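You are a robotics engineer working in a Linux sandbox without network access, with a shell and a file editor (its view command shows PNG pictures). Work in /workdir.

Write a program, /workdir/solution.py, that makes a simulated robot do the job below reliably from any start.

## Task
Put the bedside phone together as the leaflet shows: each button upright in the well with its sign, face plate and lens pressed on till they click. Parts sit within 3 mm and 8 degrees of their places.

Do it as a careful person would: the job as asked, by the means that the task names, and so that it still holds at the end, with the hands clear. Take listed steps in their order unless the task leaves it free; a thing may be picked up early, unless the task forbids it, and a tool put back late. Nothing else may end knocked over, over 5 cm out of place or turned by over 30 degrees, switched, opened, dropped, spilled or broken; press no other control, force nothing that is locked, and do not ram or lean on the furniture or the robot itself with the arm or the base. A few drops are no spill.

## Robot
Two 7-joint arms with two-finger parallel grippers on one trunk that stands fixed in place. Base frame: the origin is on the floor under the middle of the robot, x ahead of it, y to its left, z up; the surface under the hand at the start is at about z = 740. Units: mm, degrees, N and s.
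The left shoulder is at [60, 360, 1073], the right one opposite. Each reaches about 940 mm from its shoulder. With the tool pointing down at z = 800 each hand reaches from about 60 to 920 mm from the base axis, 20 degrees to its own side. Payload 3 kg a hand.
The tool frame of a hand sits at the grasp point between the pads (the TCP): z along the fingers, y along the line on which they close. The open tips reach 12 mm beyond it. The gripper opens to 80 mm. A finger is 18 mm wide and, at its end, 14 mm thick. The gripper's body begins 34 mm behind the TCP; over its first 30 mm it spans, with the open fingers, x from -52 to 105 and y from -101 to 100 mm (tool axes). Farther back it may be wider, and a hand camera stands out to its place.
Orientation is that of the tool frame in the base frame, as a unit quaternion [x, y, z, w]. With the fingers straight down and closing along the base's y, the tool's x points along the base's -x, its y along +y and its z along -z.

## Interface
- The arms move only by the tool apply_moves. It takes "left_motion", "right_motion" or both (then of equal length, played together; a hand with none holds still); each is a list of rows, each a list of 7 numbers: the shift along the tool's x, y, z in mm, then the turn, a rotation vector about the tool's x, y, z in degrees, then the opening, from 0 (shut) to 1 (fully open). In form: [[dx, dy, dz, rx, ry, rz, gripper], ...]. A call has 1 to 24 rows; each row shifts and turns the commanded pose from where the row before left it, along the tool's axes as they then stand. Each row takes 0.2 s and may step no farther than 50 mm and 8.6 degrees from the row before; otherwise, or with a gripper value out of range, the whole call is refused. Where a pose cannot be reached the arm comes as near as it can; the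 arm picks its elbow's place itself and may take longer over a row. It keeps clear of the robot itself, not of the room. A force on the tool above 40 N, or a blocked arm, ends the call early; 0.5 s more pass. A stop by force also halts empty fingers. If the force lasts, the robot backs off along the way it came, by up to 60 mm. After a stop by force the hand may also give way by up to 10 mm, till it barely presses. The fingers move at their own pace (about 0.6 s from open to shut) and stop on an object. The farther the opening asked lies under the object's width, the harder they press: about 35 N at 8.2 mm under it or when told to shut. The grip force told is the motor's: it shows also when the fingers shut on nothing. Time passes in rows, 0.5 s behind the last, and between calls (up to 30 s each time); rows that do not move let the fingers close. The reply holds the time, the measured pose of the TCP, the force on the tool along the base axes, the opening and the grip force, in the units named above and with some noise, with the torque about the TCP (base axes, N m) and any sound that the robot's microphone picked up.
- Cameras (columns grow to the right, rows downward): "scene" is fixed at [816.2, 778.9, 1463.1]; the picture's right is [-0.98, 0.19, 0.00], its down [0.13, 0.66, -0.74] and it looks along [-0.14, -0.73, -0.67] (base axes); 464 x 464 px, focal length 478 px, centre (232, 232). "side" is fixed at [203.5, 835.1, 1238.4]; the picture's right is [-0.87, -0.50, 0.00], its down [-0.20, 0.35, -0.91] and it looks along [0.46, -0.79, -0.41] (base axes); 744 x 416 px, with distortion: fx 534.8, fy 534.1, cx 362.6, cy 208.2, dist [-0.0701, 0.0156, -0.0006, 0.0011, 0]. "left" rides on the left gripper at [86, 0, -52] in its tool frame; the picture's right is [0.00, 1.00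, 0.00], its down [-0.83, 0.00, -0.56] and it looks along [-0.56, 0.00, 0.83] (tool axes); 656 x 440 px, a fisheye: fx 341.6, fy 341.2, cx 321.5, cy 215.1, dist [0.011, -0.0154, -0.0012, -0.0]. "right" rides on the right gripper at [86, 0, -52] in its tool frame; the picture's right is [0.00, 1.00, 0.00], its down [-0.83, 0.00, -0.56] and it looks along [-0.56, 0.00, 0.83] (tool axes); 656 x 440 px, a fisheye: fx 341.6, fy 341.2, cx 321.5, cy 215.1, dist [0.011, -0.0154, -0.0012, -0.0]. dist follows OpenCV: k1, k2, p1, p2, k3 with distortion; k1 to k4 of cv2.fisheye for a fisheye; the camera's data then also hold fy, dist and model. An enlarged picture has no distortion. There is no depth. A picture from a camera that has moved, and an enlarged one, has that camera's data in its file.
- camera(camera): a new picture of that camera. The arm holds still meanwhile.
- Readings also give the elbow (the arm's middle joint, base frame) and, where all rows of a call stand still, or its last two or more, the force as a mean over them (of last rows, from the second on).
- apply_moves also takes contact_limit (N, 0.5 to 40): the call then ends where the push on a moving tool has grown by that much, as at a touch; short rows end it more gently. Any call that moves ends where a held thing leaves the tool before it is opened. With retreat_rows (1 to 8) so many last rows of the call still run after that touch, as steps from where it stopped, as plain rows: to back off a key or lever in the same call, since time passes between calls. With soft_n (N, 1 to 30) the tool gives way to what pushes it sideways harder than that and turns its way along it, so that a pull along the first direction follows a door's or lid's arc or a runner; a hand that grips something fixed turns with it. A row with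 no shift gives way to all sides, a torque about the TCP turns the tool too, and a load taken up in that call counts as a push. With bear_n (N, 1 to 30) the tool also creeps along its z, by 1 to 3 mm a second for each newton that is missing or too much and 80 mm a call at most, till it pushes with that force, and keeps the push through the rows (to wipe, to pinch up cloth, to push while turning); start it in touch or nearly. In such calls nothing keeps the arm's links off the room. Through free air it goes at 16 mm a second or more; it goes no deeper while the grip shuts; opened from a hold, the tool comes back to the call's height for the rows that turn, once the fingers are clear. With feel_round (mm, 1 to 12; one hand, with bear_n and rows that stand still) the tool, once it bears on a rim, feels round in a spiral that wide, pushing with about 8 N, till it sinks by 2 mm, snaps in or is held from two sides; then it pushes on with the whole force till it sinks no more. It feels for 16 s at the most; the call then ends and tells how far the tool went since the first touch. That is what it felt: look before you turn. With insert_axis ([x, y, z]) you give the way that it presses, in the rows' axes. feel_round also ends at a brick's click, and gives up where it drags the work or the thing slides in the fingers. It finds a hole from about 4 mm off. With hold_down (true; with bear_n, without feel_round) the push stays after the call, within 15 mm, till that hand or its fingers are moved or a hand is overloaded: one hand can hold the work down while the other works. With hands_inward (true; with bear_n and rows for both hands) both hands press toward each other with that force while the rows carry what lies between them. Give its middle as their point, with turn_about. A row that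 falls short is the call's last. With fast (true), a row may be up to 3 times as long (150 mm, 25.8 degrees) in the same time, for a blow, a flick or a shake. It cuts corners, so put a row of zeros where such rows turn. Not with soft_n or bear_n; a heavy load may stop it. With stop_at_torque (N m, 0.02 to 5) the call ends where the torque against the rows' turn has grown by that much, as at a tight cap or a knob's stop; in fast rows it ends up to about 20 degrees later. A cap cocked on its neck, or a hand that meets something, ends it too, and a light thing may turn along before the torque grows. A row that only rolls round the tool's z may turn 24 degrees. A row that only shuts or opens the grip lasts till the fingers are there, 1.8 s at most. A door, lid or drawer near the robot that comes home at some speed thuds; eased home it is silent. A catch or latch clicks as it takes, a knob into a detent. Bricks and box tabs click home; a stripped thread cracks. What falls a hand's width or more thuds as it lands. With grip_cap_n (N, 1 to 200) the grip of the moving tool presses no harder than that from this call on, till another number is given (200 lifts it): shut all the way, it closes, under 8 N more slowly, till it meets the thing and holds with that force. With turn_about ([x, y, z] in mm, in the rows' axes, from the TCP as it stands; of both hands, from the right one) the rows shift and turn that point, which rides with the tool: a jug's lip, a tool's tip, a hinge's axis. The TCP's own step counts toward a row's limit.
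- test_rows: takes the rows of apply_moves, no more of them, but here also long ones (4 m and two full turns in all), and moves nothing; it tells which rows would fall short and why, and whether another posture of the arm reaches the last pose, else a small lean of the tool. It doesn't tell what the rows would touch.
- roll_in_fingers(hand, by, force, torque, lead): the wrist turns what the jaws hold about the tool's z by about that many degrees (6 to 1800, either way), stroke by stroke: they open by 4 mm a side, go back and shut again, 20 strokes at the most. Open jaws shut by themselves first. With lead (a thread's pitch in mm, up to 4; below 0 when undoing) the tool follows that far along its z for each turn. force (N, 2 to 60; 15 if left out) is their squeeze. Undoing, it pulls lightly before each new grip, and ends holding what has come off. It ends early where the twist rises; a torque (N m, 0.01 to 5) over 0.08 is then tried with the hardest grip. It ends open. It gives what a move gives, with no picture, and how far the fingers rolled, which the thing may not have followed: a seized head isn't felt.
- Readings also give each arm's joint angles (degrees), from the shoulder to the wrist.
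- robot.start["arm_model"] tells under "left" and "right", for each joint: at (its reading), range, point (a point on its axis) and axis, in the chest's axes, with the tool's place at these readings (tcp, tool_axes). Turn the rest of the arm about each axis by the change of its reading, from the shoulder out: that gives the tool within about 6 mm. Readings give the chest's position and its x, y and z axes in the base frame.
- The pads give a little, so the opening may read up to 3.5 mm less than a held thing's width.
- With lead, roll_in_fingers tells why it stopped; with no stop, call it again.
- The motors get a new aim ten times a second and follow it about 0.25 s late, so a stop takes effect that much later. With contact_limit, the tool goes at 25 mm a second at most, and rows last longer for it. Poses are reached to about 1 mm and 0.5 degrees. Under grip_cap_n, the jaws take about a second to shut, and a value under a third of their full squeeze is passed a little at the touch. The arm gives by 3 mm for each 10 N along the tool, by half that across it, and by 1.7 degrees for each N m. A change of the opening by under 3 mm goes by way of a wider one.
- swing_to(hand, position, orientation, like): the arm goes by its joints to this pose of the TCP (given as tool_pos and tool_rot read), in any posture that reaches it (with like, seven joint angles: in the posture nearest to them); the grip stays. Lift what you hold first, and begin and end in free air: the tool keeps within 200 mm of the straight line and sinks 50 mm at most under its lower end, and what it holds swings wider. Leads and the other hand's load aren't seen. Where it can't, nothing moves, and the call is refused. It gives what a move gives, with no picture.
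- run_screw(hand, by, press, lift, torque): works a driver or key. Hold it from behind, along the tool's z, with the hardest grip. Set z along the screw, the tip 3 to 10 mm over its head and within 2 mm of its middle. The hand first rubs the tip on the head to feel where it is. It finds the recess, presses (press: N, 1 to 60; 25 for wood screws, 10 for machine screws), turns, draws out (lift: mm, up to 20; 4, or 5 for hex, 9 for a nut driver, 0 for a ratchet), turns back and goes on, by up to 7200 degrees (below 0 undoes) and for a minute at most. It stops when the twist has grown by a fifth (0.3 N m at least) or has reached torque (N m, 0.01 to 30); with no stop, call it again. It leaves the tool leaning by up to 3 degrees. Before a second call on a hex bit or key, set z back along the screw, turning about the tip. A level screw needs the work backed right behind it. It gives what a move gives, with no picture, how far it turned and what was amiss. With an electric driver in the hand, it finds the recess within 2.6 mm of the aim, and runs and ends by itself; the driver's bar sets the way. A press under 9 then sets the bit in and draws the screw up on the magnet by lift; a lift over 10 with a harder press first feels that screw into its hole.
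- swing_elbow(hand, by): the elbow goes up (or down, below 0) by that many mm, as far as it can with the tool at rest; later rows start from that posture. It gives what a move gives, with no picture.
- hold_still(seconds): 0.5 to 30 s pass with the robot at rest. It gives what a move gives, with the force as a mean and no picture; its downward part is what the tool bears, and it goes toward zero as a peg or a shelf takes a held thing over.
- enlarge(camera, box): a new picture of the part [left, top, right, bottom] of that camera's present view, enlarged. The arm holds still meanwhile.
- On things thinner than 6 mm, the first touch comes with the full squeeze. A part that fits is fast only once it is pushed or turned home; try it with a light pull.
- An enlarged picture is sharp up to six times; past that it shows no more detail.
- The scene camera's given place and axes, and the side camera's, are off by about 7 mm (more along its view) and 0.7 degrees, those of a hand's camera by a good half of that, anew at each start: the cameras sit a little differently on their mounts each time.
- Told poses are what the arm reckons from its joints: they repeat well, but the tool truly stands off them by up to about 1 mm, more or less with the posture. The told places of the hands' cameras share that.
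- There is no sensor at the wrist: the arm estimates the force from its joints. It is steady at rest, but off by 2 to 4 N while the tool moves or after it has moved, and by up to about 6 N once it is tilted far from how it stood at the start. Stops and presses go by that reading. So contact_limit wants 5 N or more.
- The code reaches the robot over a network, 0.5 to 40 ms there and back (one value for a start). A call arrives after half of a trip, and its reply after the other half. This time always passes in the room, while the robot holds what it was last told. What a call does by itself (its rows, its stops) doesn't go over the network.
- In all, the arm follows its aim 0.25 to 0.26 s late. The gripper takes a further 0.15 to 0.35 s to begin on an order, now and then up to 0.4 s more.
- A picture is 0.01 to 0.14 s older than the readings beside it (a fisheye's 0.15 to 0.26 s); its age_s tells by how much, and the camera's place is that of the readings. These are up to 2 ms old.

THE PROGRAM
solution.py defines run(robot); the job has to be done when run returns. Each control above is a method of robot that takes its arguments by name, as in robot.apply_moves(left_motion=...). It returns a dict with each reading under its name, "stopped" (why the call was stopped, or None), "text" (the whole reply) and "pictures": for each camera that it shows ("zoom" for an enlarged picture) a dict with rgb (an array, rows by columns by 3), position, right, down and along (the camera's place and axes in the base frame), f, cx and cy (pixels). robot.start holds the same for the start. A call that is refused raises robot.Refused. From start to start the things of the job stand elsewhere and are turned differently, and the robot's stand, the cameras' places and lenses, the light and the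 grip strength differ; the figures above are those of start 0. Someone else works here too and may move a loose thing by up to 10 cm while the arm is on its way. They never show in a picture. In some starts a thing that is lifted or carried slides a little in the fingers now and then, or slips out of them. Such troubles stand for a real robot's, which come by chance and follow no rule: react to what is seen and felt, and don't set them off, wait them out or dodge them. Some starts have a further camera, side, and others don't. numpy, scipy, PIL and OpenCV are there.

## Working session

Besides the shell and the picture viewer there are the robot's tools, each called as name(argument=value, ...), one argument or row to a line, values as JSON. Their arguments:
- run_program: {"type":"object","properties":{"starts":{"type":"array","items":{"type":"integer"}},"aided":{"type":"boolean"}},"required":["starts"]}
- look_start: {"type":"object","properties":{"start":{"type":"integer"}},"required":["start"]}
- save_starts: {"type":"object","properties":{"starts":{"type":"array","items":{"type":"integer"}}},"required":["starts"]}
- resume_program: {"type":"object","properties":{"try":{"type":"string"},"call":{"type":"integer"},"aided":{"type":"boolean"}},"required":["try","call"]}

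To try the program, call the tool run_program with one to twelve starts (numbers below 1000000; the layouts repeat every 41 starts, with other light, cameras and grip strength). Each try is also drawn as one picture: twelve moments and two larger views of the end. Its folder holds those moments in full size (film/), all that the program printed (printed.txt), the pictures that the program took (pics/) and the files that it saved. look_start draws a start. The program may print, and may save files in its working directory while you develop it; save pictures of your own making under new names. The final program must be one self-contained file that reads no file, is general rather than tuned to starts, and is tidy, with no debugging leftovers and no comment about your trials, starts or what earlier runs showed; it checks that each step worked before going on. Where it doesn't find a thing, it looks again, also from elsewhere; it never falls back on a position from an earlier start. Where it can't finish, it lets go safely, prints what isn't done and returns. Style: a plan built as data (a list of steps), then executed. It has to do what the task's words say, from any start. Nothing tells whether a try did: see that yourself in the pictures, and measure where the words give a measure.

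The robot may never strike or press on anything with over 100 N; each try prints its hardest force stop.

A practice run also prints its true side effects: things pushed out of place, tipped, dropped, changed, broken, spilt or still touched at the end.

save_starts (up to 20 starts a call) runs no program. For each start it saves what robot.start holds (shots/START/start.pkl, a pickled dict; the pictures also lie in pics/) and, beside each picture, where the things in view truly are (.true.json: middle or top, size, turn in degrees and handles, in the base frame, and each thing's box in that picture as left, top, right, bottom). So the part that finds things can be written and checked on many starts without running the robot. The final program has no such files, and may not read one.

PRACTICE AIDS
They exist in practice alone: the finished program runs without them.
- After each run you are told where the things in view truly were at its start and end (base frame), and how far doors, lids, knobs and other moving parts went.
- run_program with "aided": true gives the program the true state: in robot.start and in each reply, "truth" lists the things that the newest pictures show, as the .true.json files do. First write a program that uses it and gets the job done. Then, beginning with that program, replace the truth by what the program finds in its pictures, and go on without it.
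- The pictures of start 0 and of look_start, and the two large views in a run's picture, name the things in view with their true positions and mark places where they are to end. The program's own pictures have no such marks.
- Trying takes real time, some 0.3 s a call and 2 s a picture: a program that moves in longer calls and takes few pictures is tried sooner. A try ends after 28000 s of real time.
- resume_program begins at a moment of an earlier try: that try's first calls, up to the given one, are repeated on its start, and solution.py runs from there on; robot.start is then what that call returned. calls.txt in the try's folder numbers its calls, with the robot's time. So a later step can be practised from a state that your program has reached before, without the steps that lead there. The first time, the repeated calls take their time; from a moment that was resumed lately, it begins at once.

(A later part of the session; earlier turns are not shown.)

```bash
cd /workdir && cat src/00_head.py src/10_geometry.py src/20_kit.py src/25_parts.py
```

```text
"""Puts the bedside phone together as its leaflet shows."""

import contextlib
import functools
import itertools
from dataclasses import dataclass, replace
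from typing import NamedTuple

import cv2
import numpy as np
from numpy.linalg import inv, norm
from scipy import ndimage
from scipy.optimize import least_squares
from scipy.spatial import KDTree
from scipy.spatial.transform import Rotation

UP = np.array([0.0, 0.0, 1.0])


class Setback(Exception):
    """Something didn't go as meant; the step may be tried again."""


# ---------------------------------------------------------------- geometry

def frame(position=(0, 0, 0), yaw=0.0, pitch=0.0, roll=0.0):
    """A 4 x 4 pose from a position and turns (degrees) about z, the new y and the new x."""
    pose = np.eye(4)
    pose[:3, :3] = Rotation.from_euler("ZYX", [yaw, pitch, roll], degrees=True).as_matrix()
    pose[:3, 3] = position
    return pose


def nudge(step):
    """A pose from a shift (mm) and a rotation vector (degrees)."""
    pose = np.eye(4)
    pose[:3, :3] = cv2.Rodrigues(np.radians(np.asarray(step[3:6], float)))[0]
    pose[:3, 3] = step[:3]
    return pose


def step_of(pose):
    """The shift and rotation vector of a pose."""
    return np.r_[pose[:3, 3], Rotation.from_matrix(pose[:3, :3]).as_rotvec(degrees=True)]


def shifted(pose, x=0.0, y=0.0, z=0.0):
    """The pose moved along the axes of the robot's base."""
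    moved = pose.copy()
    moved[:3, 3] += (x, y, z)
    return moved


def swivelled(pose, yaw):
    """The pose turned about the upright through its origin."""
    return frame(pose[:3, 3], yaw) @ shifted(pose, *-pose[:3, 3])


def carry(pose, points):
    return np.asarray(points, float) @ pose[:3, :3].T + pose[:3, 3]


def heading(pose):
    return np.degrees(np.arctan2(pose[1, 0], pose[0, 0]))


def lean(pose):
    return np.degrees(np.arccos(np.clip(pose[2, 2], -1, 1)))


def wrap(angle, period=360.0):
    return (angle + period / 2) % period - period / 2


def unit(vectors):
    return vectors / (norm(vectors, axis=-1, keepdims=True) + 1e-12)


def ring(length, width, radius, z, x=0.0, y=0.0, inset=0.0):
    """The corners of a level rectangle with rounded corners, anticlockwise."""
    pieces = 0 if radius == 0 else 2 if radius < 3 else 8
    corners = []
    for quarter, (sx, sy) in enumerate(((1, 1), (-1, 1), (-1, -1), (1, -1))):
        for angle in np.radians(90 * quarter + np.linspace(0, 90, pieces + 1)):
            corners.append((x + sx * (length / 2 - radius) + (radius - inset) * np.cos(angle),
                            y + sy * (width / 2 - radius) + (radius - inset) * np.sin(angle), z))
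    corners = np.array(corners)
    return corners[norm(corners - np.roll(corners, 1, 0), axis=1) > 1e-6]


class Solid:
    """A convex body: rings of equally many corners, stacked from the bottom up."""

    def __init__(self, *rings):
        self.rings = np.array(rings)
        along = np.roll(self.rings, -1, 1) - self.rings
        self.sides = unit(np.cross(along[:-1], np.diff(self.rings, axis=0)))
        self.normals = np.vstack([self.sides.reshape(-1, 3), -UP, UP])
        anchors = np.vstack([self.rings[:-1].reshape(-1, 3), self.rings[0, 0], self.rings[-1, 0]])
        self.offsets = (self.normals * anchors).sum(1)

    def edges(self):
        """Each edge as its two ends and the normals of its two faces."""
        levels, count = self.rings.shape[:2]
        faces = np.concatenate([[[-UP] * count], self.sides, [[UP] * count]])
        for level, k in itertools.product(range(levels), range(count)):
            corner = self.rings[level, k]
            yield corner, self.rings[level, (k + 1) % count], faces[level, k], faces[level + 1, k]
            if level + 1 < levels:
                yield corner, self.rings[level + 1, k], self.sides[level, k - 1], self.sides[level, k]

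    def distance(self, points):
        return (points @ self.normals.T - self.offsets).max(-1)

    def hides(self, points, eye, margin):
        """Which points the body, grown by the margin, hides from the eye."""
        room = self.offsets + margin - points @ self.normals.T
        rate = (eye - points) @ self.normals.T
        crossing = room / np.where(np.abs(rate) < 1e-9, 1e-9, rate)
        enters = np.where(rate <= -1e-9, crossing, 0).max(1).clip(0)
        leaves = np.where(rate > -1e-9, crossing, 1).min(1).clip(None, 1)
        return enters < leaves


def block(length, width, radius, low, high, bevel=0.0, x=0.0, y=0.0, undercut=0.0):
    """An upright prism with rounded corners, a bevel at its top and an undercut at its foot."""
    insets = {low: undercut, low + undercut: 0, high - bevel: 0, high: bevel}
    return Solid(*(ring(length, width, radius, z, x, y, inset) for z, inset in insets.items()))


class Shape:
    """Solids and the rims of openings, with points spread along all their edges."""

    def __init__(self, solids, rims=(), spacing=1.0):
        self.solids, self.rims, self.spacing = solids, rims, spacing
        self.corners = np.vstack([solid.rings.reshape(-1, 3) for solid in solids])
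        self.middle = (self.corners.min(0) + self.corners.max(0)) / 2
        self.size = np.ptp(self.corners, axis=0)
        edges = [edge for solid in solids for edge in solid.edges()]
        edges += [(a, b, UP, -UP) for rim in rims for a, b in zip(rim, np.roll(rim, -1, 0))]
        rows = []
        for a, b, one, other in edges:
            count = max(1, round(norm(b - a) / spacing))
            rows += [(a + (b - a) * (k + 0.5) / count, unit(b - a), one, other) for k in range(count)]
        self.points, self.tangents, self.one_face, self.other_face = np.transpose(rows, (1, 0, 2))
        self.sharp = (self.one_face * self.other_face).sum(1) < np.where(np.abs(self.tangents[:, 2]) < 0.1, 0.8, 0.3)

    def distance(self, pose, points):
        local = carry(inv(pose), points)
        return np.min([solid.distance(local) for solid in self.solids], axis=0)

    def hides(self, pose, points, eye, margin):
        back = inv(pose)
        points, eye = carry(back, points), carry(back, eye)
        return np.any([solid.hides(points, eye, margin) for solid in self.solids], axis=0)

    def outline(self, pose, view, screens=()):
        """Points and directions, in the shape's own frame, of the edges that a view shows."""
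        sight = carry(inv(pose), view.eye) - self.points
        one, other = (sight * self.one_face).sum(1) > 0, (sight * self.other_face).sum(1) > 0
        index = np.flatnonzero((one != other) | (one & self.sharp))
        index = index[view.shows(carry(pose, self.points[index]))]
        for shape, place, margin in [(self, pose, -0.03), *screens]:
            index = index[~shape.hides(place, carry(pose, self.points[index]), view.eye, margin)]
        return self.points[index], self.tangents[index]


def bottom(shape, pose):
    return carry(pose, shape.corners)[:, 2].min()


def resting(shape, pose, table):
    """The pose raised or lowered till the shape rests on the table."""
    return shifted(pose, z=table - min(bottom(shape, pose), pose[2, 3]))


def span_of(shape, pose, margin):
    """Points that take in a shape and a margin round it."""
    return carry(pose, shape.corners + margin * unit(shape.corners - shape.middle))


# ---------------------------------------------------------------- the kit
# Every part has its origin in the middle of its underside, x toward the top of the phone and z up.

DECK = 30.0
WELL_FLOOR = 20.0
KEY_ROWS = {58: ("red", "green", "blue"), -2: "123", -26: "456", -50: "789", -74: "*0#"}
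# The outer wells of a row are filled first, while the fingers still have room beside them.
WELLS = {signs[column]: (x, -8 - 28 * column) for x, signs in KEY_ROWS.items() for column in (0, 2, 1)}
PLATE_PLACE = (-9, -36)
CRADLE_Y = 64

BASE = Shape([block(206, 200, 0, 0, DECK), block(7.4, 30, 1.1, DECK, DECK + 6.3, 0.7, 90.4, -36)],
             [ring(19, 23, 1, DECK, *well) for well in WELLS.values()]
             + [ring(54.4, 54.4, 7.2, DECK, 68, CRADLE_Y), ring(50.4, 46.4, 7.2, DECK, -68, CRADLE_Y),
                ring(13, 13, 1, DECK, 25, CRADLE_Y), ring(37.4, 37.4, 18.7, DECK, -14, CRADLE_Y)], 2.0)
HOLLOWS = Shape([Solid(rim - 12 * UP, rim + 12 * UP) for rim in BASE.rims], spacing=30.0)
BUTTON = Shape([block(18, 22, 1.2, 1.2, 9.5), block(15, 19, 2, 9.5, 22.1, 1.4)])
PLATE = Shape([block(170, 100, 0, 0, 3), block(16, 90, 1.8, 3, 17.4, 1.4, 37)],
              [ring(16.9, 20.9, 2, 3, x - PLATE_PLACE[0], y - PLATE_PLACE[1]) for x, y in WELLS.values()], 2.0)
LENS = Shape([block(14.8, 37.8, 0, 0, 11.8)])
SOUNDER = Shape([block(36, 36, 18, 1.2, 20, 1)])
PLUNGER = Shape([block(12, 12, 1.4, 1.2, 25, 1.2)])
HANDSET = Shape([block(51.6, 51.6, 12, 0, 23.7, x=68, undercut=3), block(47.6, 43.6, 12, 0, 23.7, x=-68, undercut=3),
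                 block(180, 38, 14.5, 24, 40, 5)], spacing=2.0)
LEAFLET = Shape([Solid(ring(0.5, 426, 0, 0), ring(0.5, 426, 0, 267, 142))], spacing=4.0)
EASEL = Shape([Solid(ring(170, 440, 0, 0, 82), ring(10, 440, 0, 275, 148))], spacing=30.0)
# Other tall things may stand in line with the leaflet, and a wall right behind it.
BACKDROP = Shape([Solid(*EASEL.solids[0].rings * (1, 6, 1)), block(1000, 2640, 0, 0, 900, x=643)], spacing=300.0)


@dataclass(frozen=True, eq=False)
class Kind:
    """How parts of one shape are handled."""

    shape: Shape
    period: float    # the turn (degrees) after which the shape looks the same
    handle: tuple    # the middle of the top of what the fingers take
    depth: float     # how far the fingertips reach down from there
    widths: dict     # its width between the fingers, by the hand's yaw to it
    entry: float     # how far above its seat it begins to go in
    drop: float = 0  # how far above its seat it may be let go
    nip: float = 0   # a lesser depth, for seats beside which the fingers have no room
    side: int = 90   # how far it leans when it lies on its side

    @property
    def large(self):
        return self.shape.size[0] > 100


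KEY = Kind(BUTTON, 180, (0, 0, 22.1), 9.5, {0: 19, 90: 15}, 10, 7, 5.5, 97)
SHEET = Kind(PLATE, 360, (37, 0, 17.4), 9, {90: 16}, 12.1, 6)
CAP = Kind(LENS, 180, (0, 0, 11.8), 8, {0: 37.8}, 6.3)
DISC = Kind(SOUNDER, 30, (0, 0, 20), 8, dict.fromkeys(range(0, 180, 30), 36), 10)
PEG = Kind(PLUNGER, 90, (0, 0, 25), 9, {0: 12, 90: 12}, 12)
RECEIVER = Kind(HANDSET, 360, (4, 0, 40), 22, {0: 38}, 7.5, nip=9.3)
# A handset that has rolled over is taken by the flat ends of its earpiece or its mouthpiece.
CUPS = [Kind(Shape([block(length, width, 0, 1, 19, x=x)]), 180, (x, 0, 19), 18, {}, 0)
        for length, width, x in ((51.6, 31, 68), (47.6, 23, -68))]


@dataclass(eq=False)
class Part:
    """One part of the kit and what is known of it."""

    name: str
    kind: Kind
    seat: tuple                # its place on the base
    period: float              # the turn (degrees) after which it is right again
    paint: str = "grey"
    pose: np.ndarray = None    # where it was last seen
    trail: list = None         # if it is lost: the poses that it last had
    seated: bool = False

    @property
    def shape(self):
        return self.kind.shape

    @property
    def seats(self):
        return [frame(self.seat, yaw) for yaw in range(0, 360, self.period)]

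    @property
    def lost_at(self):
        return np.mean([carry(pose, self.shape.middle) for pose in self.trail], axis=0)

    def lose(self, *trail):
        self.pose, self.trail, self.seated = None, trail, False


def kit():
    parts = [Part(sign, KEY, (*well, WELL_FLOOR), 360 if sign.isdigit() else 180, sign if sign.isalpha() else "grey")
             for sign, well in WELLS.items()]
    parts += [Part("face plate", SHEET, (*PLATE_PLACE, DECK), 360),
              Part("lens", CAP, (90.4, -36, DECK), 180, "orange"),
              Part("sounder", DISC, (-14, CRADLE_Y, 20), 30),
              Part("plunger", PEG, (25, CRADLE_Y, 18), 90, "yellow"),
              Part("handset", RECEIVER, (0, CRADLE_Y, 22.5), 360)]
    return {part.name: part for part in parts}


@functools.lru_cache(maxsize=2)
def assembly(*parts):
    """The base with parts in their seats, as one shape."""
    pieces = [(BASE, (0, 0, 0))] + [(part.shape, part.seat) for part in parts]
    return Shape([Solid(*solid.rings + seat) for shape, seat in pieces for solid in shape.solids],
                 [rim + seat for shape, seat in pieces for rim in shape.rims], 2.0)
```

```bash
cd /workdir && dev/mk && cat src/30_views.py src/35_finding.py src/37_spotting.py
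```

```text
# ---------------------------------------------------------------- pictures

class View:
    """A hand camera's picture, with the pose of the camera corrected for its mount."""

    def __init__(self, picture, mount=np.zeros(7)):
        self.rgb = np.asarray(picture["rgb"], np.float32)
        self.told_focal = np.array([picture["f"], picture.get("fy", picture["f"])], float)
        self.centre = np.array([picture["cx"], picture["cy"]], float)
        self.fisheye = picture["dist"] if picture.get("model") == "fisheye" else None
        axes = np.column_stack([picture["right"], picture["down"], picture["along"]])
        self.told = frame(picture["position"])
        self.told[:3, :3] = Rotation.from_matrix(axes).as_matrix()
        self.tones = cv2.GaussianBlur(16 * np.sqrt(self.rgb + 8), (0, 0), 1.0)
        self.set_mount(mount)

    def set_mount(self, mount):
        """mount: the camera's shift and turn off its told pose, and the error of its focal length in per cent."""
        self.pose = self.told @ nudge(mount)
        self.focal = self.told_focal * (1 + mount[6] / 100)
        self.eye = self.pose[:3, 3]

    def project(self, points):
        local = (np.asarray(points, float) - self.eye) @ self.pose[:3, :3]
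        if self.fisheye is None:
            return local[..., :2] / np.maximum(local[..., 2:], 1e-3) * self.focal + self.centre
        radius = norm(local[..., :2], axis=-1, keepdims=True) + 1e-9
        angle = np.minimum(np.arctan2(radius, local[..., 2:]), 1.5)
        bent = angle * np.polyval([*self.fisheye[::-1], 1], angle ** 2)
        return local[..., :2] / radius * bent * self.focal + self.centre

    def shows(self, points, border=4):
        pixels = self.project(points)
        return ((pixels > border) & (pixels < np.array(self.rgb.shape[1::-1]) - 1 - border)).all(-1)

    def slide(self, points, z):
        """The points moved along their lines of sight to a height."""
        return self.eye + (points - self.eye) * (z - self.eye[2]) / (points[..., 2:] - self.eye[2])

    def colours(self, points):
        return sample(self.rgb, self.project(points))


def sample(image, pixels):
    """The image at a table of pixel positions."""
    pixels = np.asarray(pixels, np.float32)
    table = pixels.reshape(len(pixels), -1, 2)
    values = cv2.remap(image, table, None, cv2.INTER_LINEAR, borderMode=cv2.BORDER_REPLICATE)
    return values.reshape(pixels.shape[:-1] + image.shape[2:])


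def grid(length, width, pitch, z=0.0):
    """Points of a level rectangle, laid out as seen from above with x upward."""
    xs, ys = (pitch * ((round(side / pitch) - 1) / 2 - np.arange(round(side / pitch))) for side in (length, width))
    return np.stack(np.broadcast_arrays(xs[:, None], ys[None, :], z), -1)


class EdgeScan:
    """How strongly a picture changes across each expected edge, within a reach (mm) to both sides."""

    def __init__(self, view, shape, pose, reach, screens=()):
        self.view = view
        self.points, tangents = shape.outline(pose, view, screens)
        self.count = len(self.points)
        if not self.count:
            return
        world = carry(pose, self.points)
        self.pixels = view.project(world)
        along = view.project(world + tangents @ pose[:3, :3].T) - self.pixels
        self.across = unit(along[:, ::-1] * (1, -1))
        self.scale = np.median(view.focal[0] / norm(world - view.eye, axis=1))
        pitch = max(0.75, reach * self.scale / 30)
        steps = int(np.ceil(reach * self.scale / pitch)) + 3
        offsets = np.arange(-steps, steps + 1) * pitch
        lines = self.pixels[:, None] + offsets[None, :, None] * self.across[:, None]
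        tones = np.mean([sample(view.tones, lines + side * shape.spacing * along[:, None])
                         for side in np.linspace(-0.45, 0.45, 7)], axis=0)
        slope = norm(ndimage.gaussian_filter1d(tones, 1.0, axis=1, order=1), axis=2)
        grain = max(np.percentile(slope, 30), 0.1)
        before, here, after = slope[:, :-2], slope[:, 1:-1], slope[:, 2:]
        crest = (here >= before) & (here > after)
        fine = np.where(crest, (before - after) / (2 * (before - 2 * here + after) - 1e-9), 0)
        self.offsets = (offsets[1:-1] + fine * pitch) / self.scale
        self.strength = crest * here ** 2 / (here ** 2 + min(4 * grain, 4.0) ** 2)
        self.strength *= (here / (ndimage.maximum_filter1d(here, 9, axis=1) + 1e-9)) ** 2

    def shift(self, pose):
        """How far (mm) a pose puts each point across its edge."""
        return ((self.view.project(carry(pose, self.points)) - self.pixels) * self.across).sum(1) / self.scale

    def match(self, pose, blur):
        """For each point: the offset of the picture's edge near it, and the trust in that."""
        blur = max(blur, 0.7 / self.scale)
        weights = self.strength * np.exp(-0.5 * ((self.offsets - self.shift(pose)[:, None]) / blur) ** 2)
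        favour = weights ** 2 + 1e-12
        return (favour * self.offsets).sum(1) / favour.sum(1), weights.max(1)


class Found(NamedTuple):
    pose: np.ndarray
    share: float


FLAT = (50, 50, 0, 0, 0, 50)
INDEPENDENT_EDGES = 14


def fit(view, shape, pose, freedom=FLAT, reach=2.0, screens=(), expected=None, pivot=None, others=()):
    """Moves a shape onto its edges in a view and any others. Returns the pose and the share of edges that were met.

    freedom: how far it may plausibly be from the expected pose, along (mm) and about (degrees) the axes of
    the pivot. That is a frame on the shape, level and in its middle unless one is given.
    """
    freedom = np.array(freedom, float)
    free = np.flatnonzero(freedom)
    pivot = inv(pose) @ frame(carry(pose, shape.middle), heading(pose)) if pivot is None else pivot
    home, back = inv((pose if expected is None else expected) @ pivot), inv(pivot)
    probes = [pivot @ nudge(0.01 * np.eye(6)[axis]) @ back for axis in free]
    for span, blurs in ((2 * reach, np.geomspace(reach / 2, 0.25, 9)), (1.0, (0.25, 0.2, 0.15, 0.12))):
        scans = [EdgeScan(each, shape, pose, span, screens) for each in (view, *others)]
        if min(scan.count for scan in scans) < 10:
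            return Found(pose, 0.0)
        for blur in blurs:
            stiffness = np.diag(freedom[free] ** -2)
            pull = -stiffness @ step_of(home @ pose @ pivot)[free]
            for scan in scans:
                now = scan.shift(pose)
                target, trust = scan.match(pose, blur)
                slopes = np.column_stack([(scan.shift(pose @ probe) - now) / 0.01 for probe in probes])
                weighted = slopes.T * trust / (trust.sum() + 1) * INDEPENDENT_EDGES / (0.2 + blur / 2) ** 2
                stiffness += weighted @ slopes
                pull += weighted @ (target - now)
            step = np.zeros(6)
            step[free] = np.linalg.solve(stiffness, pull)
            pose = pose @ pivot @ nudge(step) @ back
    return Found(pose, np.mean([scan.match(pose, 0.25)[1].mean() for scan in scans]))


def best(fits):
    return max(fits, key=lambda found: found.share, default=Found(None, 0.0))


# ---------------------------------------------------------------- finding things

def edge_maps(view, scale, pitch):
    """For eight directions: how clearly an edge runs across it near each pixel of a reduced picture."""
    zoom = min(1.0, 2.0 / (scale * pitch))
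    tones = cv2.resize(view.tones, None, fx=zoom, fy=zoom, interpolation=cv2.INTER_AREA)
    du, dv = (cv2.Sobel(tones, cv2.CV_32F, *order, scale=1 / 8) for order in ((1, 0), (0, 1)))
    slopes = np.array([norm(du * np.cos(a) + dv * np.sin(a), axis=2) for a in np.arange(8) * np.pi / 8])
    slopes = np.clip(slopes - 1.5 * np.roll(slopes, 4, axis=0), 0, None)
    return ndimage.maximum_filter(slopes / (slopes + 2.5), (1, 2, 2)), zoom


def search(view, shape, poses, radius, pitch=1.0, keep=3, screens=(), freedom=FLAT):
    """Tries the poses at level shifts within a radius, and returns fits of the likeliest."""
    scale = view.focal[0] / norm(carry(poses[0], shape.middle) - view.eye)
    maps, zoom = edge_maps(view, scale, pitch)
    shifts = grid(2 * radius + pitch, 2 * radius + pitch, pitch).reshape(-1, 3)
    trials = []
    for pose in poses:
        points, tangents = shape.outline(pose, view, screens)
        if len(points) < 20:
            continue
        skip = 1 + len(points) // 250
        world, tangents = carry(pose, points[::skip]), tangents[::skip] @ pose[:3, :3].T
        along = view.project(world + tangents) - view.project(world)
        bins = np.round(np.arctan2(along[:, 0], -along[:, 1]) * 8 / np.pi).astype(int) % 8
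        pixels = (view.project(world + shifts[:, None]) * zoom).astype(int).clip(0, np.array(maps.shape[:0:-1]) - 1)
        scores = maps[bins, pixels[..., 1], pixels[..., 0]].mean(1)
        trials.append((scores.max(), shifted(pose, *shifts[scores.argmax()])))
    trials.sort(key=lambda trial: -trial[0])
    return [fit(view, shape, pose, freedom, 1.5 * pitch, screens) for _, pose in trials[:keep]]


def blobs(mask, points, least, most):
    """The points of each patch of a mask whose area (mm2) lies between two bounds."""
    labels, count = ndimage.label(mask)
    areas = np.bincount(labels.ravel(), minlength=count + 1) * norm(points[0, 0] - points[0, 1]) ** 2
    return [points[labels == label] for label in range(1, count + 1) if least <= areas[label] <= most]


def box_of(points):
    """The pose (x along the longer side), length and width of the rectangle round level points."""
    middle, (length, width), angle = cv2.minAreaRect(points[:, :2].astype(np.float32))
    return frame((*middle, points[0, 2]), angle + 90 * (width > length)), max(length, width), min(length, width)


def spot_base(view, table):
    """Rough poses of dark squares of the base's size, the likeliest first."""
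    points = grid(900, 1300, 4, table + DECK) + (750, 0, 0)
    red = np.log(view.colours(points)[..., 0] + 5)
    seen = view.shows(points)
    found = []
    for darker in (0.5, 0.8):
        dark = ndimage.binary_closing(seen & (red < np.percentile(red[seen], 70) - darker), iterations=2)
        for patch in blobs(ndimage.binary_opening(dark, np.ones((25, 25))), points, 25000, 70000):
            pose, length, width = box_of(patch)
            found.append((abs(length - 220) + abs(width - 210), frame((*pose[:2, 3], table), wrap(heading(pose), 90))))
    return [pose for _, pose in sorted(found, key=lambda item: item[0])]


LOOSE = (10, 10, 10, 2, 2, 5)


def find_base(view, rough, radius):
    """The fit of the bare base near a rough pose, in a view that may be off in height too."""
    starts = [found.pose for rise in range(-12, 13, 6) for found in
              search(view, BASE, [rough @ frame((0, 0, rise), turn) for turn in range(-4, 5, 2)], radius, 2.5, 1)]
    return best(fit(view, BASE, fit(view, BASE, start, LOOSE, 4.0).pose, LOOSE, 1.5) for start in starts)


def calibrate(sightings, landmarks=()):
    """The camera's mount and the base's pose that agree best with what the camera saw.

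    sightings: (view, fitted pose of the base); landmarks: (view, shape, fitted pose, known pose).
    """
    seen = [(view, BASE, pose, None) for view, pose in sightings] + list(landmarks)
    scans = [EdgeScan(view, shape, pose, 1.0) for view, shape, pose, _ in seen]
    matches = [(*scan.match(pose, 0.25), known) for scan, (_, _, pose, known) in zip(scans, seen)]
    level = frame(sightings[0][1][:3, 3], heading(sightings[0][1]))
    spread = np.array([5, 5, 5, 0.5, 0.5, 0.5, 1, 30, 30, 30, 0.1, 0.1, 5])

    def errors(unknown):
        misses = []
        for scan, (target, trust, known) in zip(scans, matches):
            scan.view.set_mount(unknown[:7])
            misses.append((scan.shift(level @ nudge(unknown[7:]) if known is None else known) - target) * trust)
        return np.concatenate(misses + [10 * unknown / spread])

    solved = least_squares(errors, np.zeros(13), method="lm").x
    return solved[:7], level @ frame(solved[7:10], solved[12])


WOOD = np.array([200.0, 163.0, 112.0])
HUES = {"red": 2, "orange": 27, "yellow": 45, "green": 130, "blue": 218}


def paints_of(colours):
    """The name of the paint of each colour in a table."""
    hue, saturation, _ = cv2.split(cv2.cvtColor(colours.astype(np.float32), cv2.COLOR_RGB2HSV))
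    nearest = np.abs(wrap(hue[..., None] - list(HUES.values()))).argmin(-1)
    return np.where(saturation > 0.36, np.array(list(HUES))[nearest], "grey")


def peaks(values, least, window):
    """The cells of a map's peaks, the highest first."""
    cells = np.argwhere((values > least) & (values == ndimage.maximum_filter(values, window)))
    return sorted(map(tuple, cells), key=lambda cell: -values[cell])


def smooth_over(values, known, spread):
    """The known cells of a map, blurred and spread over the others."""
    weights = np.where(known, 1, 1e-4).astype(np.float32)
    values = np.where(known[..., None], values, np.median(values[known], axis=0)) * weights[..., None]
    return cv2.GaussianBlur(values, (0, 0), spread) / cv2.GaussianBlur(weights, (0, 0), spread)[..., None]


class TableMap:
    """A view laid out as a map: where the table is bare, and which paint covers it elsewhere."""

    PITCH, HEIGHT = 1.5, 12.0

    def __init__(self, view, middle, radius, screens):
        self.points = grid(2 * radius, 2 * radius, self.PITCH, self.HEIGHT) + middle
        self.eye, self.ground = view.eye, view.slide(self.points, middle[2])
        self.seen = view.shows(self.points)
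        for shape, pose, margin in screens:
            self.seen &= ~np.array([shape.hides(pose, row, self.eye, margin) for row in self.ground])
        colours = cv2.GaussianBlur(view.colours(self.points), (0, 0), 0.8)
        logs, warmth = np.log(colours + 8), (colours[..., 0] - colours[..., 2]) * self.seen
        change = logs - np.median(logs[warmth >= np.percentile(warmth, 85)], axis=0)
        self.shade, green, blue = np.moveaxis(change, 2, 0)
        tinted = self.seen & (self.shade - green < 0.12)
        wood = tinted & (np.abs(self.shade - blue) < 0.22)
        for spread in (30, 15):
            change = logs - smooth_over(logs, wood & tinted, spread)
            red, green, blue = np.moveaxis(change, 2, 0)
            pale = blue - red > 0.15
            warm = ndimage.binary_closing((red - green > 0.3) | (red - blue + red.clip(None, 0.15) > 0.35))
            wood = ~ndimage.binary_dilation(pale | warm, iterations=2)
        covered = pale | warm | ~self.seen
        self.bare = self.seen & wood
        self.table = ndimage.binary_fill_holes(self.bare & (self.shade > -0.9))
        self.things = self.seen & covered & ~ndimage.grey_opening(covered, 47, mode="constant", cval=1)
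        self.paints = paints_of(np.exp(change) * WOOD)
        self.paints[pale & ~warm] = "grey"
        self.pale = self.seen & pale

    def marks(self, layer, points):
        """Which points lie on cells that are set in one of the map's layers."""
        cells = np.round((self.points[0, 0] - points)[:, :2] / self.PITCH).astype(int)
        return np.pad(layer, (0, 1))[tuple(cells.clip(-1, len(layer)).T)]

    def strangers(self, bodies):
        """Points on the things that are none of the bodies."""
        cells = ndimage.binary_opening(self.things & self.pale, iterations=3)[::3, ::3]
        points, ground = self.points[::3, ::3][cells], self.ground[::3, ::3][cells]
        return points[~np.any([shape.hides(pose, ground, self.eye, 8) for shape, pose in bodies], axis=0)]

    def spots(self):
        """(point, radius, length of its patch) for each place where a small part may lie."""
        patches, _ = ndimage.label(ndimage.binary_opening(self.things, iterations=2))
        found = []
        for paint in np.unique(self.paints[self.things]):
            depth = ndimage.distance_transform_edt((patches > 0) & (self.paints == paint)) * self.PITCH
            depth = ndimage.gaussian_filter(depth, 1.5) * (patches > 0)
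            while depth.max() > 3:
                cell = np.unravel_index(depth.argmax(), depth.shape)
                box, length, _ = box_of(self.points[patches == patches[cell]])
                found.append((box[:3, 3] if length < 48 else self.points[cell], depth.max(), length))
                depth[(norm(self.points - self.points[cell], axis=2) < 21) | (patches == patches[cell]) & (length < 48)] = 0
        return found

    def slabs(self, shape, dark):
        """Rough poses of pale or dark rectangles of a large part's size that stand out from what is round them."""
        feature = (self.shade / -1.5).clip(0, 1) * (self.seen & ~self.bare) if dark else self.things & self.pale
        feature = cv2.blur(feature.astype(np.float32), (3, 3))[::3, ::3]
        patch, yaws = grid(238.5, 238.5, 3 * self.PITCH), range(0, 180, 6)
        scores = []
        for yaw in yaws:
            beyond = (np.abs(carry(frame(yaw=-yaw), patch)) - shape.size / 2)[..., :2].max(-1)
            inside, margin = beyond < -3, (beyond > 0) & (beyond < 12)
            scores.append(cv2.filter2D(feature, -1, inside / inside.sum() - margin / margin.sum(),
                                       borderType=cv2.BORDER_CONSTANT))
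        return [frame(self.points[::3, ::3][cell], yaws[np.argmax(scores, axis=0)[cell]])
                for cell in peaks(np.max(scores, axis=0), 0.25, 25)[:2]]


def spots_on_base(view, base, paint, bodies):
    """Points over the base that show a paint or, for grey, something small and pale that is none of the bodies."""
    deck = carry(base, grid(*BASE.size[:2] - 4, 1.5, DECK))
    colours = view.colours(deck)
    light = colours.max(-1) / np.percentile(view.rgb.max(-1), 90)
    if paint == "grey":
        for shape, pose in bodies:
            light[shape.hides(pose, deck.reshape(-1, 3), view.eye, 1.0).reshape(light.shape)] = 0
        light = ndimage.white_tophat(light, 29)
    density = ndimage.gaussian_filter(ndimage.grey_opening(light * (paints_of(colours) == paint), 4), 5)
    return [view.slide(deck[cell], base[2, 3] + DECK + 12) for cell in peaks(density, 0.1, 15)[:2]]
```

```bash
cd /workdir && cat src/38_reading.py src/40_arm.py
```

```text
SIGNS = "123456789*0#"
SIGN_PITCH = 0.6
SIGN_ART = """
.................. .................. .................. .................. .................. ..................
.................. ......+####....... ......+####....... .........###...... .....#######...... .......####+......
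.................. .....+######...... .....+######...... ........+###...... .....###++++...... ......######......
.......++++....... .....##+..##+..... .....##+..##+..... .......+####...... .....##........... .....+##..+#......
......+###+....... .....++...##+..... ..........##+..... .......##+##...... .....##........... .....##+..........
.....#####+....... .........+##+..... .........+##...... ......+#+.##...... .....######+...... .....##++#+.......
.....#+.##+....... .........###...... .......+###....... .....+#+..##...... .....#######+..... .....#######......
........##+....... .......+###....... ........++##...... .....##...##...... .....++...###..... .....##+..###.....
........##+....... ......+##+........ ..........+#+..... ....+##+++##+..... ..........+##..... .....##...+##.....
........##+....... .....+##+......... .....++...+##..... ....+########+.... .....++...+##..... .....##+..+##.....
........##+....... .....###.......... .....##+..+#+..... .........+##...... ....+##+.+##+..... .....+##..##+.....
........##+....... ....+########..... .....+######...... ..........##...... .....#######...... ......######......
........##+....... ....+#######+..... .......++++....... ..........#+...... ......+###+....... .......+##+.......
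........##+....... .................. .................. .................. .................. ..................
.....+++###++..... .......++....+.... .................. .....+............ ....+............. ..................
....+########+.... ...+#..#+#+.#+++.. ...+++.++...#+.... ....#+++++.++++... ....++++.#.++..... ..#..#+#+.+.#+++..
.....+++++++++.... ...+++.#+#.++..... ...+..++++..#..... ...++.+++#+#+++... .....++##..++..... ..#++#+##.+++..#..
.................. ..+##+.#.++++..... ...+..+++...#++... ...++.+#+#.++++... .....++#++.++..... ..++++++.##++..#..
.................. ..+..++#+++.++#... ...+++.++++.+..... ....++++++.++++... ...#++++.#++#++... ..++++.+.+#.++++..
.................. .................. .................. .................. .................. ..................
.................. .................. .................. .................. .................. ..................
.....#######+..... ......+####+...... ......+###+....... .................. ......+####....... ..................
.....########..... .....+##+###...... .....+######...... .................. ......######...... ..................
..........##+..... .....##+..##+..... .....##+..##+..... .........+........ .....##+..##+..... .......++...#.....
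.........+##...... .....##+..##+..... .....##...##+..... ........+#........ .....##...+#+..... .......#+..+#.....
.........##....... .....+##++##...... .....##...###..... ........+#........ .....##...+##..... .......#...##.....
........##+....... ......+####+...... .....##+.+###..... ....+...+#...++... .....##...+##..... ......+#+..#+.....
........##........ .....+##++##+..... .....+#######..... ...+##..+#..##+... .....##...+##..... ....+#########....
.......##+........ .....##...+##..... .......++.+#+..... .....##+##+##+.... .....##...+##..... .....+##+++#+.....
.......##+........ .....##...+##..... ..........##+..... ......+####+...... .....##+..##+..... ......#+..+#......
......+##......... .....##+..###..... .....##+.+##...... .......####+...... .....+##.+##...... ......#...#+......
......+##......... .....+######...... .....+#####+...... .....+######+..... ......#####+...... ....+##+++##+.....
......+##......... .......+#++....... ......+###+....... ...+##+.+#.+##+... .......+##+....... ....#########+....
.................. .................. .................. ...++...+#...++... .................. .....#+..+#.......
.................. ...+++............ .................. ........+#........ .................. .....#+..+#.......
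..#+++++++++++++.. ...+#+++.++++.+... +.#++++++.++++++#+ ........+#........ +#+#.#++++#+++#+#. .....#...#+.......
..#+++..+#+#.+++.. ....+.++.++.+.+... #+#++..#+..##..++. ........++........ #..++#++++#+++#.++ .....+...+........
..+..+++++.+.+++.. ....+.++.++.+++... +#+##.+#+..++..+.. .................. ++.++#++.++..+#+#. ..................
.......#.......... ....+..+++..+#.... +#.++.+.++.++.+#++ .................. .+++.+...+#++++.+. ..................
.................. .................. .................. .................. .................. ..................
"""
SIGN_INK = np.array([[".+#".index(dot) for dot in word] for word in SIGN_ART.split()],
                    np.float32).reshape(2, 20, 6, 18).swapaxes(1, 2).reshape(12, 20, 18)


def read_sign(view, pose):
    """The sign on a key, or None if it isn't clear, and the key's pose turned so that the sign is upright."""
    face = view.colours(carry(pose, grid(13.2, 12.0, SIGN_PITCH / 3, KEY.handle[2]))).mean(-1)
    face = cv2.GaussianBlur(-face, (0, 0), 0.8)
    scores = []
    for sign, ink in zip(SIGNS, SIGN_INK):
        ink = cv2.resize(ink, None, fx=3, fy=3)
        scores.append(max((cv2.matchTemplate(face, np.rot90(ink, turn // 90), cv2.TM_CCOEFF_NORMED).max(), sign, turn)
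                          for turn in (0, 180)))
    (second, *_), (first, sign, turn) = sorted(scores)[-2:]
    clear = first > 0.7 and 1 - first < 0.75 * (1 - second)
    return (sign, pose @ frame(yaw=turn)) if clear else (None, pose)


def paint_shares(view, shape, pose):
    """For each paint, how much of a part it covers."""
    points = np.stack([shape.middle + scale * (shape.points[::3] - shape.middle) for scale in (0.5, 0.7, 0.85)])
    colours = view.colours(carry(pose, points))
    paints = np.where(colours.max(-1) > 0.4 * np.median(view.rgb[::8, ::8].max(-1)), paints_of(colours), "grey")
    return {paint: np.mean(paints == paint) for paint in HUES}


def name_of(view, kind, pose):
    """Which part a fitted shape is, or None if that isn't clear, and its pose."""
    shares = paint_shares(view, kind.shape, pose)
    if kind is KEY:
        paint = max(("red", "green", "blue"), key=shares.get)
        return (paint, pose) if shares[paint] > 0.3 else read_sign(view, pose)
    if kind in (CAP, PEG) and shares["orange"] + shares["yellow"] < 0.25:
        return None, pose
    return {CAP: "lens", PEG: "plunger", DISC: "sounder", SHEET: "face plate", RECEIVER: "handset"}[kind], pose


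def small_part_at(view, point, table, screens):
    """The kind of small part that best fits what stands on the table at a point, and that fit."""
    fits = {}
    for kind in (KEY, CAP, DISC, PEG):
        poses = [frame((*point[:2], table), yaw) for yaw in np.arange(0, kind.period, 7.5)]
        fits[kind] = best(search(view, kind.shape, poses, 12, screens=screens))
        if fits[KEY].share > 0.6:
            break
    return max(fits.items(), key=lambda item: item[1].share)


def large_part_at(view, shape, rough, screens):
    """The fits of a large part near a rough pose, one for each way round."""
    ends = ([rough @ frame(yaw=end + turn) for turn in range(-12, 13, 3)] for end in (0, 180))
    return [best(search(view, shape, poses, 24, 2, 1, screens)) for poses in ends]


TUMBLED = (20, 20, 10, 30, 30, 30)


def tumbles(kind, point):
    """Poses of a part with its middle at a point, turned every way."""
    return [frame(point, yaw, tilt) @ frame(yaw=spin) @ frame(-kind.shape.middle)
            for tilt in range(0, 181, 18) for spin in range(0, kind.period, 15)
            for yaw in np.linspace(0, 360, max(1, round(22 * np.sin(np.radians(tilt)))), endpoint=False)]


def lying_at(first, second, kind, point, table, screens):
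    """The fit to two views of a part that lies on its side or its head on the table, about under a point."""
    poses = [frame(point, yaw, tilt) @ frame(yaw=spin) @ frame(-kind.shape.middle)
             for tilt, spin in ((kind.side, 0), (kind.side, 90), (180, 0)) for yaw in range(0, 360, 8)]
    poses = [resting(kind.shape, pose, table) for pose in poses]
    return best(fit(first, kind.shape, pose, FLAT, 2.0, screens, others=[second])
                for pose, _ in search(first, kind.shape, poses, 15, 1.0, 20, screens))


def tipped_at(first, second, point, base, screens):
    """The fit to two views of a key that has tipped over in the well nearest to a point."""
    well = min((base @ frame((*well, DECK + 4)) for well in WELLS.values()), key=lambda well: norm(well[:3, 3] - point))
    poses = [well @ frame(yaw=side) @ frame((shift, 0, 0), 0, tilt) @ frame(yaw=-side) @ frame(-BUTTON.middle)
             for side in range(0, 360, 90) for shift in (1, 2, 3) for tilt in (40, 52)]
    return best(fit(first, BUTTON, pose, TUMBLED, 2.0, screens, others=[second]) for pose in poses)


def strips(view, middle, size, known, leaflet):
    """Level poses round a point that lie between two long edges other than the known ones, the clearest first."""
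    points, side = grid(480, 480, 1) + middle, round(size[1] / 2 - 4)
    free = KDTree(view.slide(known, middle[2])).query(points, distance_upper_bound=3)[0] > 2.5
    ground = view.slide(points, leaflet[2, 3]).reshape(-1, 3)
    free &= view.shows(points, 15) & ~EASEL.hides(leaflet, ground, view.eye, 5).reshape(free.shape)
    layers = np.dstack([sample(view.tones, view.project(points)), free])
    found = []
    for yaw in range(0, 180, 2):
        turned = carry(frame(middle, yaw), grid(480, 480, 1))
        chart = cv2.blur(sample(layers, (points[0, 0] - turned)[..., 1::-1]), (1, 15))
        slope = norm(np.gradient(chart[..., :3], axis=1), axis=2)
        slope -= cv2.erode(slope, np.ones((1, 7)))
        clear = cv2.blur(slope / (slope + 1.5) * chart[..., 3], (1, round(size[0])), borderType=cv2.BORDER_CONSTANT)
        clear = np.pad(cv2.dilate(clear, np.ones((1, 13))), ((0, 0), (side, side)))
        pairs = (clear[:, :-2 * side] * clear[:, 2 * side:])[::4, ::4]
        found += [(pairs[cell], frame(turned[::4, ::4][cell], yaw)) for cell in peaks(pairs, 0.06, 15)[:6]]
    poses = []
    for _, pose in sorted(found, key=lambda item: -item[0]):
        if all(norm((pose - other)[:2, 3]) > 30 or abs(wrap(heading(pose) - heading(other), 180)) > 9 for other in poses):
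            poses.append(pose)
    return poses


def landings(view, kind, strip, table):
    """Poses in which a large part may have come down along a strip: on the table, on the base or leaning on it."""
    rolls = range(0, 360, 20) if kind is RECEIVER else (-20, 0, 20)
    levels = ((0, 0, 0), (DECK, 0, 0), *itertools.product((DECK / 2,), (-4, 4), (-12, 12)))
    return [frame(view.slide(strip[:3, 3], table + kind.shape.middle[2] + z), heading(strip) + end + turn, pitch, roll)
            @ frame(-kind.shape.middle) for z, turn, pitch in levels for end in (0, 180) for roll in rolls]


def locate(first, second, shape, poses, radius, base, screens):
    """The fit to two views of a shape that may lie anyhow, at about the height of the poses."""
    def agreement(pose):
        scan = EdgeScan(second, shape, pose, 2.0, screens)
        return scan.count and scan.match(pose, 0.8)[1].mean()

    fits = []
    rough = search(first, shape, poses, radius, 2.0, 40, screens, TUMBLED)
    for pose, _ in sorted(rough, key=lambda found: -found.share)[:12]:
        ray = unit(carry(pose, shape.middle) - first.eye)
        pose = max((shifted(pose, *depth * ray) for depth in range(-24, 25, 2)), key=agreement)
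        fits.append(fit(first, shape, pose, TUMBLED, 2.0, screens, others=[second]))
    return best(found for found in fits if sunk(shape, inv(base) @ found.pose) < 0.3 * radius)


def sunk(shape, place):
    """How deep a shape would reach into the table or the body of the base."""
    points = carry(place, shape.points)
    room = np.maximum(BASE.distance(np.eye(4), points), -HOLLOWS.distance(np.eye(4), points))
    return -min(room.min(), points[:, 2].min())


# ---------------------------------------------------------------- the arms
# A hand's pose is its tool frame turned over: z points up the fingers, x away from the camera.

TURN_OVER = np.diag([-1.0, 1.0, -1.0, 1.0])
UPPER_ARM, FOREARM, FOREARM_BEND = 326.6, 392.8, 12.1
LEAST_SPAN, EASY_SPANS = 205.0, (280.0, 705.0)
WRIST_OFFSET, HAND_LENGTH = 88.0, 207.0
ROLL_MIDDLE, ROLL_RANGE = 45.0, 164.0
FULL_OPENING = 80.0
TIP = 12.2
MAX_ROWS = 24
HAND_BODY = Shape([Solid(ring(46, 202, 0, 34), ring(62, 206, 0, 125)), block(26, 70, 0, 58, 102, x=41),
                   Solid(ring(8, 30, 0, 44, -96), ring(40, 30, 0, 60, -92), ring(40, 30, 0, 85, -92)),
                   block(110, 110, 0, 110, 300)], spacing=8.0)
PADS = Shape([Solid(*(ring(width, thick, 0, z, 0, side * (FULL_OPENING + thick) / 2)
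                      for width, thick, z in ((11.2, 9, -TIP), (17.5, 9, -9.1), (17.5, 8.6, 5.8))))
              for side in (-1, 1)], spacing=0.25)


@functools.lru_cache(maxsize=None)
def fingers(opening):
    solids = []
    for side in (-1, 1):
        y = side * (opening / 2 + 7)
        solids.append(block(18, 14, 0, -TIP, 7, y=y))
        solids.append(Solid(ring(18, 9, 0, 7, 0, y + 5 * side), ring(22, 14, 0, 34, 0, y + 16 * side)))
    return Shape(solids, spacing=3.0)


HAND_POINTS = np.vstack([HAND_BODY.points[::3], fingers(80).corners])


class Arm:
    """One arm with its gripper and hand camera."""

    def __init__(self, robot, name):
        self.robot, self.name, self.reply = robot, name, robot.start
        self.side = 1 if name == "left" else -1
        self.shoulder = np.add(robot.start["chest position"], robot.start["arm_model"][name]["point"][0])
        self.aim, self.grip = self.pose, FULL_OPENING
        self.mount = np.zeros(7)
        self.finder = View(robot.start["pictures"][name])
        self.camera = inv(self.pose) @ self.finder.told
        self.base, self.parked = None, False
        self.clicked = False
        self.trail, self.barred = [], []

    @property
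    def pose(self):
        tool = frame(self.reply[self.name + "_tool_pos"])
        tool[:3, :3] = Rotation.from_quat(self.reply[self.name + "_tool_rot"]).as_matrix()
        return tool @ TURN_OVER

    @property
    def opening(self):
        return self.reply[self.name + "_opening"]

    @property
    def screen(self):
        return fingers(round(self.opening)), self.pose, 1.0

    @property
    def twisted(self):
        """Whether the shoulder has turned over, which leaves its joints little room."""
        return np.abs(self.reply[self.name + "_joint angles"])[[0, 2]].max() > 95

    def reset(self):
        """Draws the empty hand back to its own side and swings the arm into its usual posture."""
        home = frame((540, self.side * 400, 1020))
        aside = shifted(self.aim, *60 * unit((home - self.aim)[:2, 3]), max(0, 950 - self.aim[2, 3]))
        self.move((aside, 30), (home, 44))
        with contextlib.suppress(Setback):
            self.reply = self.ask("swing_to", hand=self.name, position=home[:3, 3].tolist(), orientation=[0, 1, 0, 0],
                                  like=[0, 0, 0, 130, 0, 55, 0])
            self.aim = self.pose
        LOG("reset", self.twisted)

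    def misses(self, goal):
        return norm((self.pose - goal)[:3, 3]) > 10

    def check_arrival(self, goal):
        """Remembers a pose that the arm fell short of, so that it isn't chosen again."""
        if self.misses(goal):
            self.barred.append(goal)
            raise Setback(f"the {self.name} hand didn't get where it was sent")

    def stretch(self, pose):
        """The shoulder as seen from the wrist: in the hand's axes, how far across them, and how far in all."""
        back = (self.shoulder - pose[:3, 3]) @ pose[:3, :3] - HAND_LENGTH * UP
        out = norm(back[:2]) - WRIST_OFFSET
        return back, out, np.hypot(out, back[2])

    def strain(self, pose):
        """0 for a comfortable pose, more near the arm's limits, infinite beyond them."""
        back, out, span = self.stretch(pose)
        barred = any(norm(step_of(inv(other) @ pose) * (1, 1, 1, 5, 5, 5)) < 40 for other in self.barred)
        if barred or not LEAST_SPAN < span < UPPER_ARM + FOREARM:
            return np.inf
        corner = np.arccos((FOREARM ** 2 + span ** 2 - UPPER_ARM ** 2) / (2 * FOREARM * span))
        bend = np.degrees(np.arctan2(out, back[2]) - corner) - FOREARM_BEND
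        roll = wrap(np.degrees(np.arctan2(-back[1], -back[0])) - self.side * ROLL_MIDDLE)
        sway = np.degrees(np.arcsin(abs(unit(np.cross(pose[:3, 3] - self.shoulder, pose[:3, 2]))[2])))
        room = np.array([(UPPER_ARM + FOREARM - 2 - span) / 30, (span - LEAST_SPAN) / 80, (bend - 5) / 20,
                         (ROLL_RANGE - 10 - sway / 2 - abs(roll)) / 15, (50 - sway) / 40])
        return np.inf if room.min() < 0 else (np.clip(1 - room, 0, 1) ** 2).sum()

    def angles(self, pose):
        """Yaw, pitch and roll of a pose, the yaw unwound to where the wrist can turn."""
        angles = Rotation.from_matrix(pose[:3, :3]).as_euler("ZYX", degrees=True)
        away = pose[:3, 3] - self.shoulder
        middle = np.degrees(np.arctan2(away[1], away[0])) - self.side * ROLL_MIDDLE
        return np.r_[middle + wrap(angles[0] - middle), angles[1:]]

    def way(self, start, end, stride, turn=8.0):
        """Poses from start to end, a stride (mm) and a turn (degrees) apart, kept within easy reach."""
        first, last = (np.r_[pose[:3, 3], self.angles(pose)] for pose in (start, end))
        count = int(np.ceil(max(1, norm((last - first)[:3]) / stride, norm((last - first)[3:]) / turn)))
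        poses = [frame(stop[:3], *stop[3:]) for stop in np.linspace(first, last, count + 1)[1:]]
        spans = *EASY_SPANS, self.stretch(start)[2], self.stretch(end)[2]
        for pose, _ in itertools.product(poses, range(12)):
            span = self.stretch(pose)[2]
            inward = unit((self.shoulder - carry(pose, HAND_LENGTH * UP)) * (1, 1, 0))
            pose[:3, 3] += (span - np.clip(span, min(spans) - 0.5, max(spans) + 0.5)) * inward
        if max(norm((b - a)[:3, 3]) for a, b in zip([start] + poses, poses)) > 1.1 * stride:
            return self.way(start, end, stride, turn * 0.7)
        return poses

    def ask(self, control, **arguments):
        """Uses one of the robot's controls and listens for a click."""
        try:
            reply = getattr(self.robot, control)(**arguments)
        except self.robot.Refused as refusal:
            raise Setback(str(refusal)) from refusal
        self.clicked |= any(sound in str(reply.get("heard")) for sound in ("snap", "click"))
        return reply

    def move(self, *legs, rest=2, **options):
        """Goes through legs, each a pose and a stride per row. Returns why it stopped early, or None."""
        poses = [self.aim]
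        for pose, stride in legs:
            poses += [] if np.allclose(pose, poses[-1]) else self.way(poses[-1], pose, stride)
        poses += [poses[-1]] * rest
        for first in range(0, len(poses) - 1, MAX_ROWS):
            piece = poses[first:first + MAX_ROWS + 1]
            rows = [[*step_of(TURN_OVER @ inv(a) @ b @ TURN_OVER).round(4).tolist(), self.grip / FULL_OPENING]
                    for a, b in zip(piece, piece[1:])]
            self.reply = self.ask("apply_moves", **{self.name + "_motion": rows}, **options)
            self.aim = piece[-1]
            if self.reply["stopped"] or self.misses(self.aim):
                break
        self.trail = poses[:np.argmin([norm(step_of(inv(pose) @ self.pose)) for pose in poses])] + [self.pose]
        miss = step_of(inv(self.aim) @ self.pose)
        lost = self.reply["stopped"] or norm(miss[:3]) > 4
        self.aim = self.aim @ nudge(miss if lost else miss / 2)
        return self.reply["stopped"]

        self.grip = min(opening, FULL_OPENING)
        self.move(rest=3)

    def picture(self):
        return View(self.ask("camera", camera=self.name)["pictures"][self.name], self.mount)

    def close_up(self, points):
        """An enlarged picture that takes in the points as far as the camera sees them."""
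        self.finder.told = self.pose @ self.camera
        self.finder.set_mount(self.mount)
        size = np.array(self.finder.rgb.shape[1::-1])
        pixels = np.clip(self.finder.project(points), 0, size)
        half = np.maximum(np.ptp(pixels, axis=0) / 2, 40)
        middle = np.clip((pixels.min(0) + pixels.max(0)) / 2, half, size - half)
        box = np.r_[middle - half, middle + half].round().astype(int).tolist()
        return View(self.ask("enlarge", camera=self.name, box=box)["pictures"]["zoom"], self.mount)

    def viewpoint(self, target, distance, slant=10.0, yaw=0.0):
        """A pose that looks at the target at a slant from upright, or from as near to there as the arm reaches."""
        forward = carry(frame(yaw=yaw), (1, 0, 0))
        eye = target + distance * (np.cos(np.radians(slant)) * UP - np.sin(np.radians(slant)) * forward)
        outward = unit((target - self.shoulder) * (1, 1, 0))
        for shift in sorted(range(-400, 200, 20), key=abs):
            sight = target - eye - shift * outward
            pitch = np.clip(25 - np.degrees(np.arctan2(sight @ forward, -sight[2])), -25, 35)
            pose = frame(eye + shift * outward, yaw, pitch) @ frame(-self.camera[:3, 3])
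            if self.strain(pose) < 0.5:
                return pose
        return None


def around(point, radius):
    """Points that span a ball."""
    return point + radius * np.vstack([np.eye(3), -np.eye(3), unit(ring(2, 2, 0, 0))])
```

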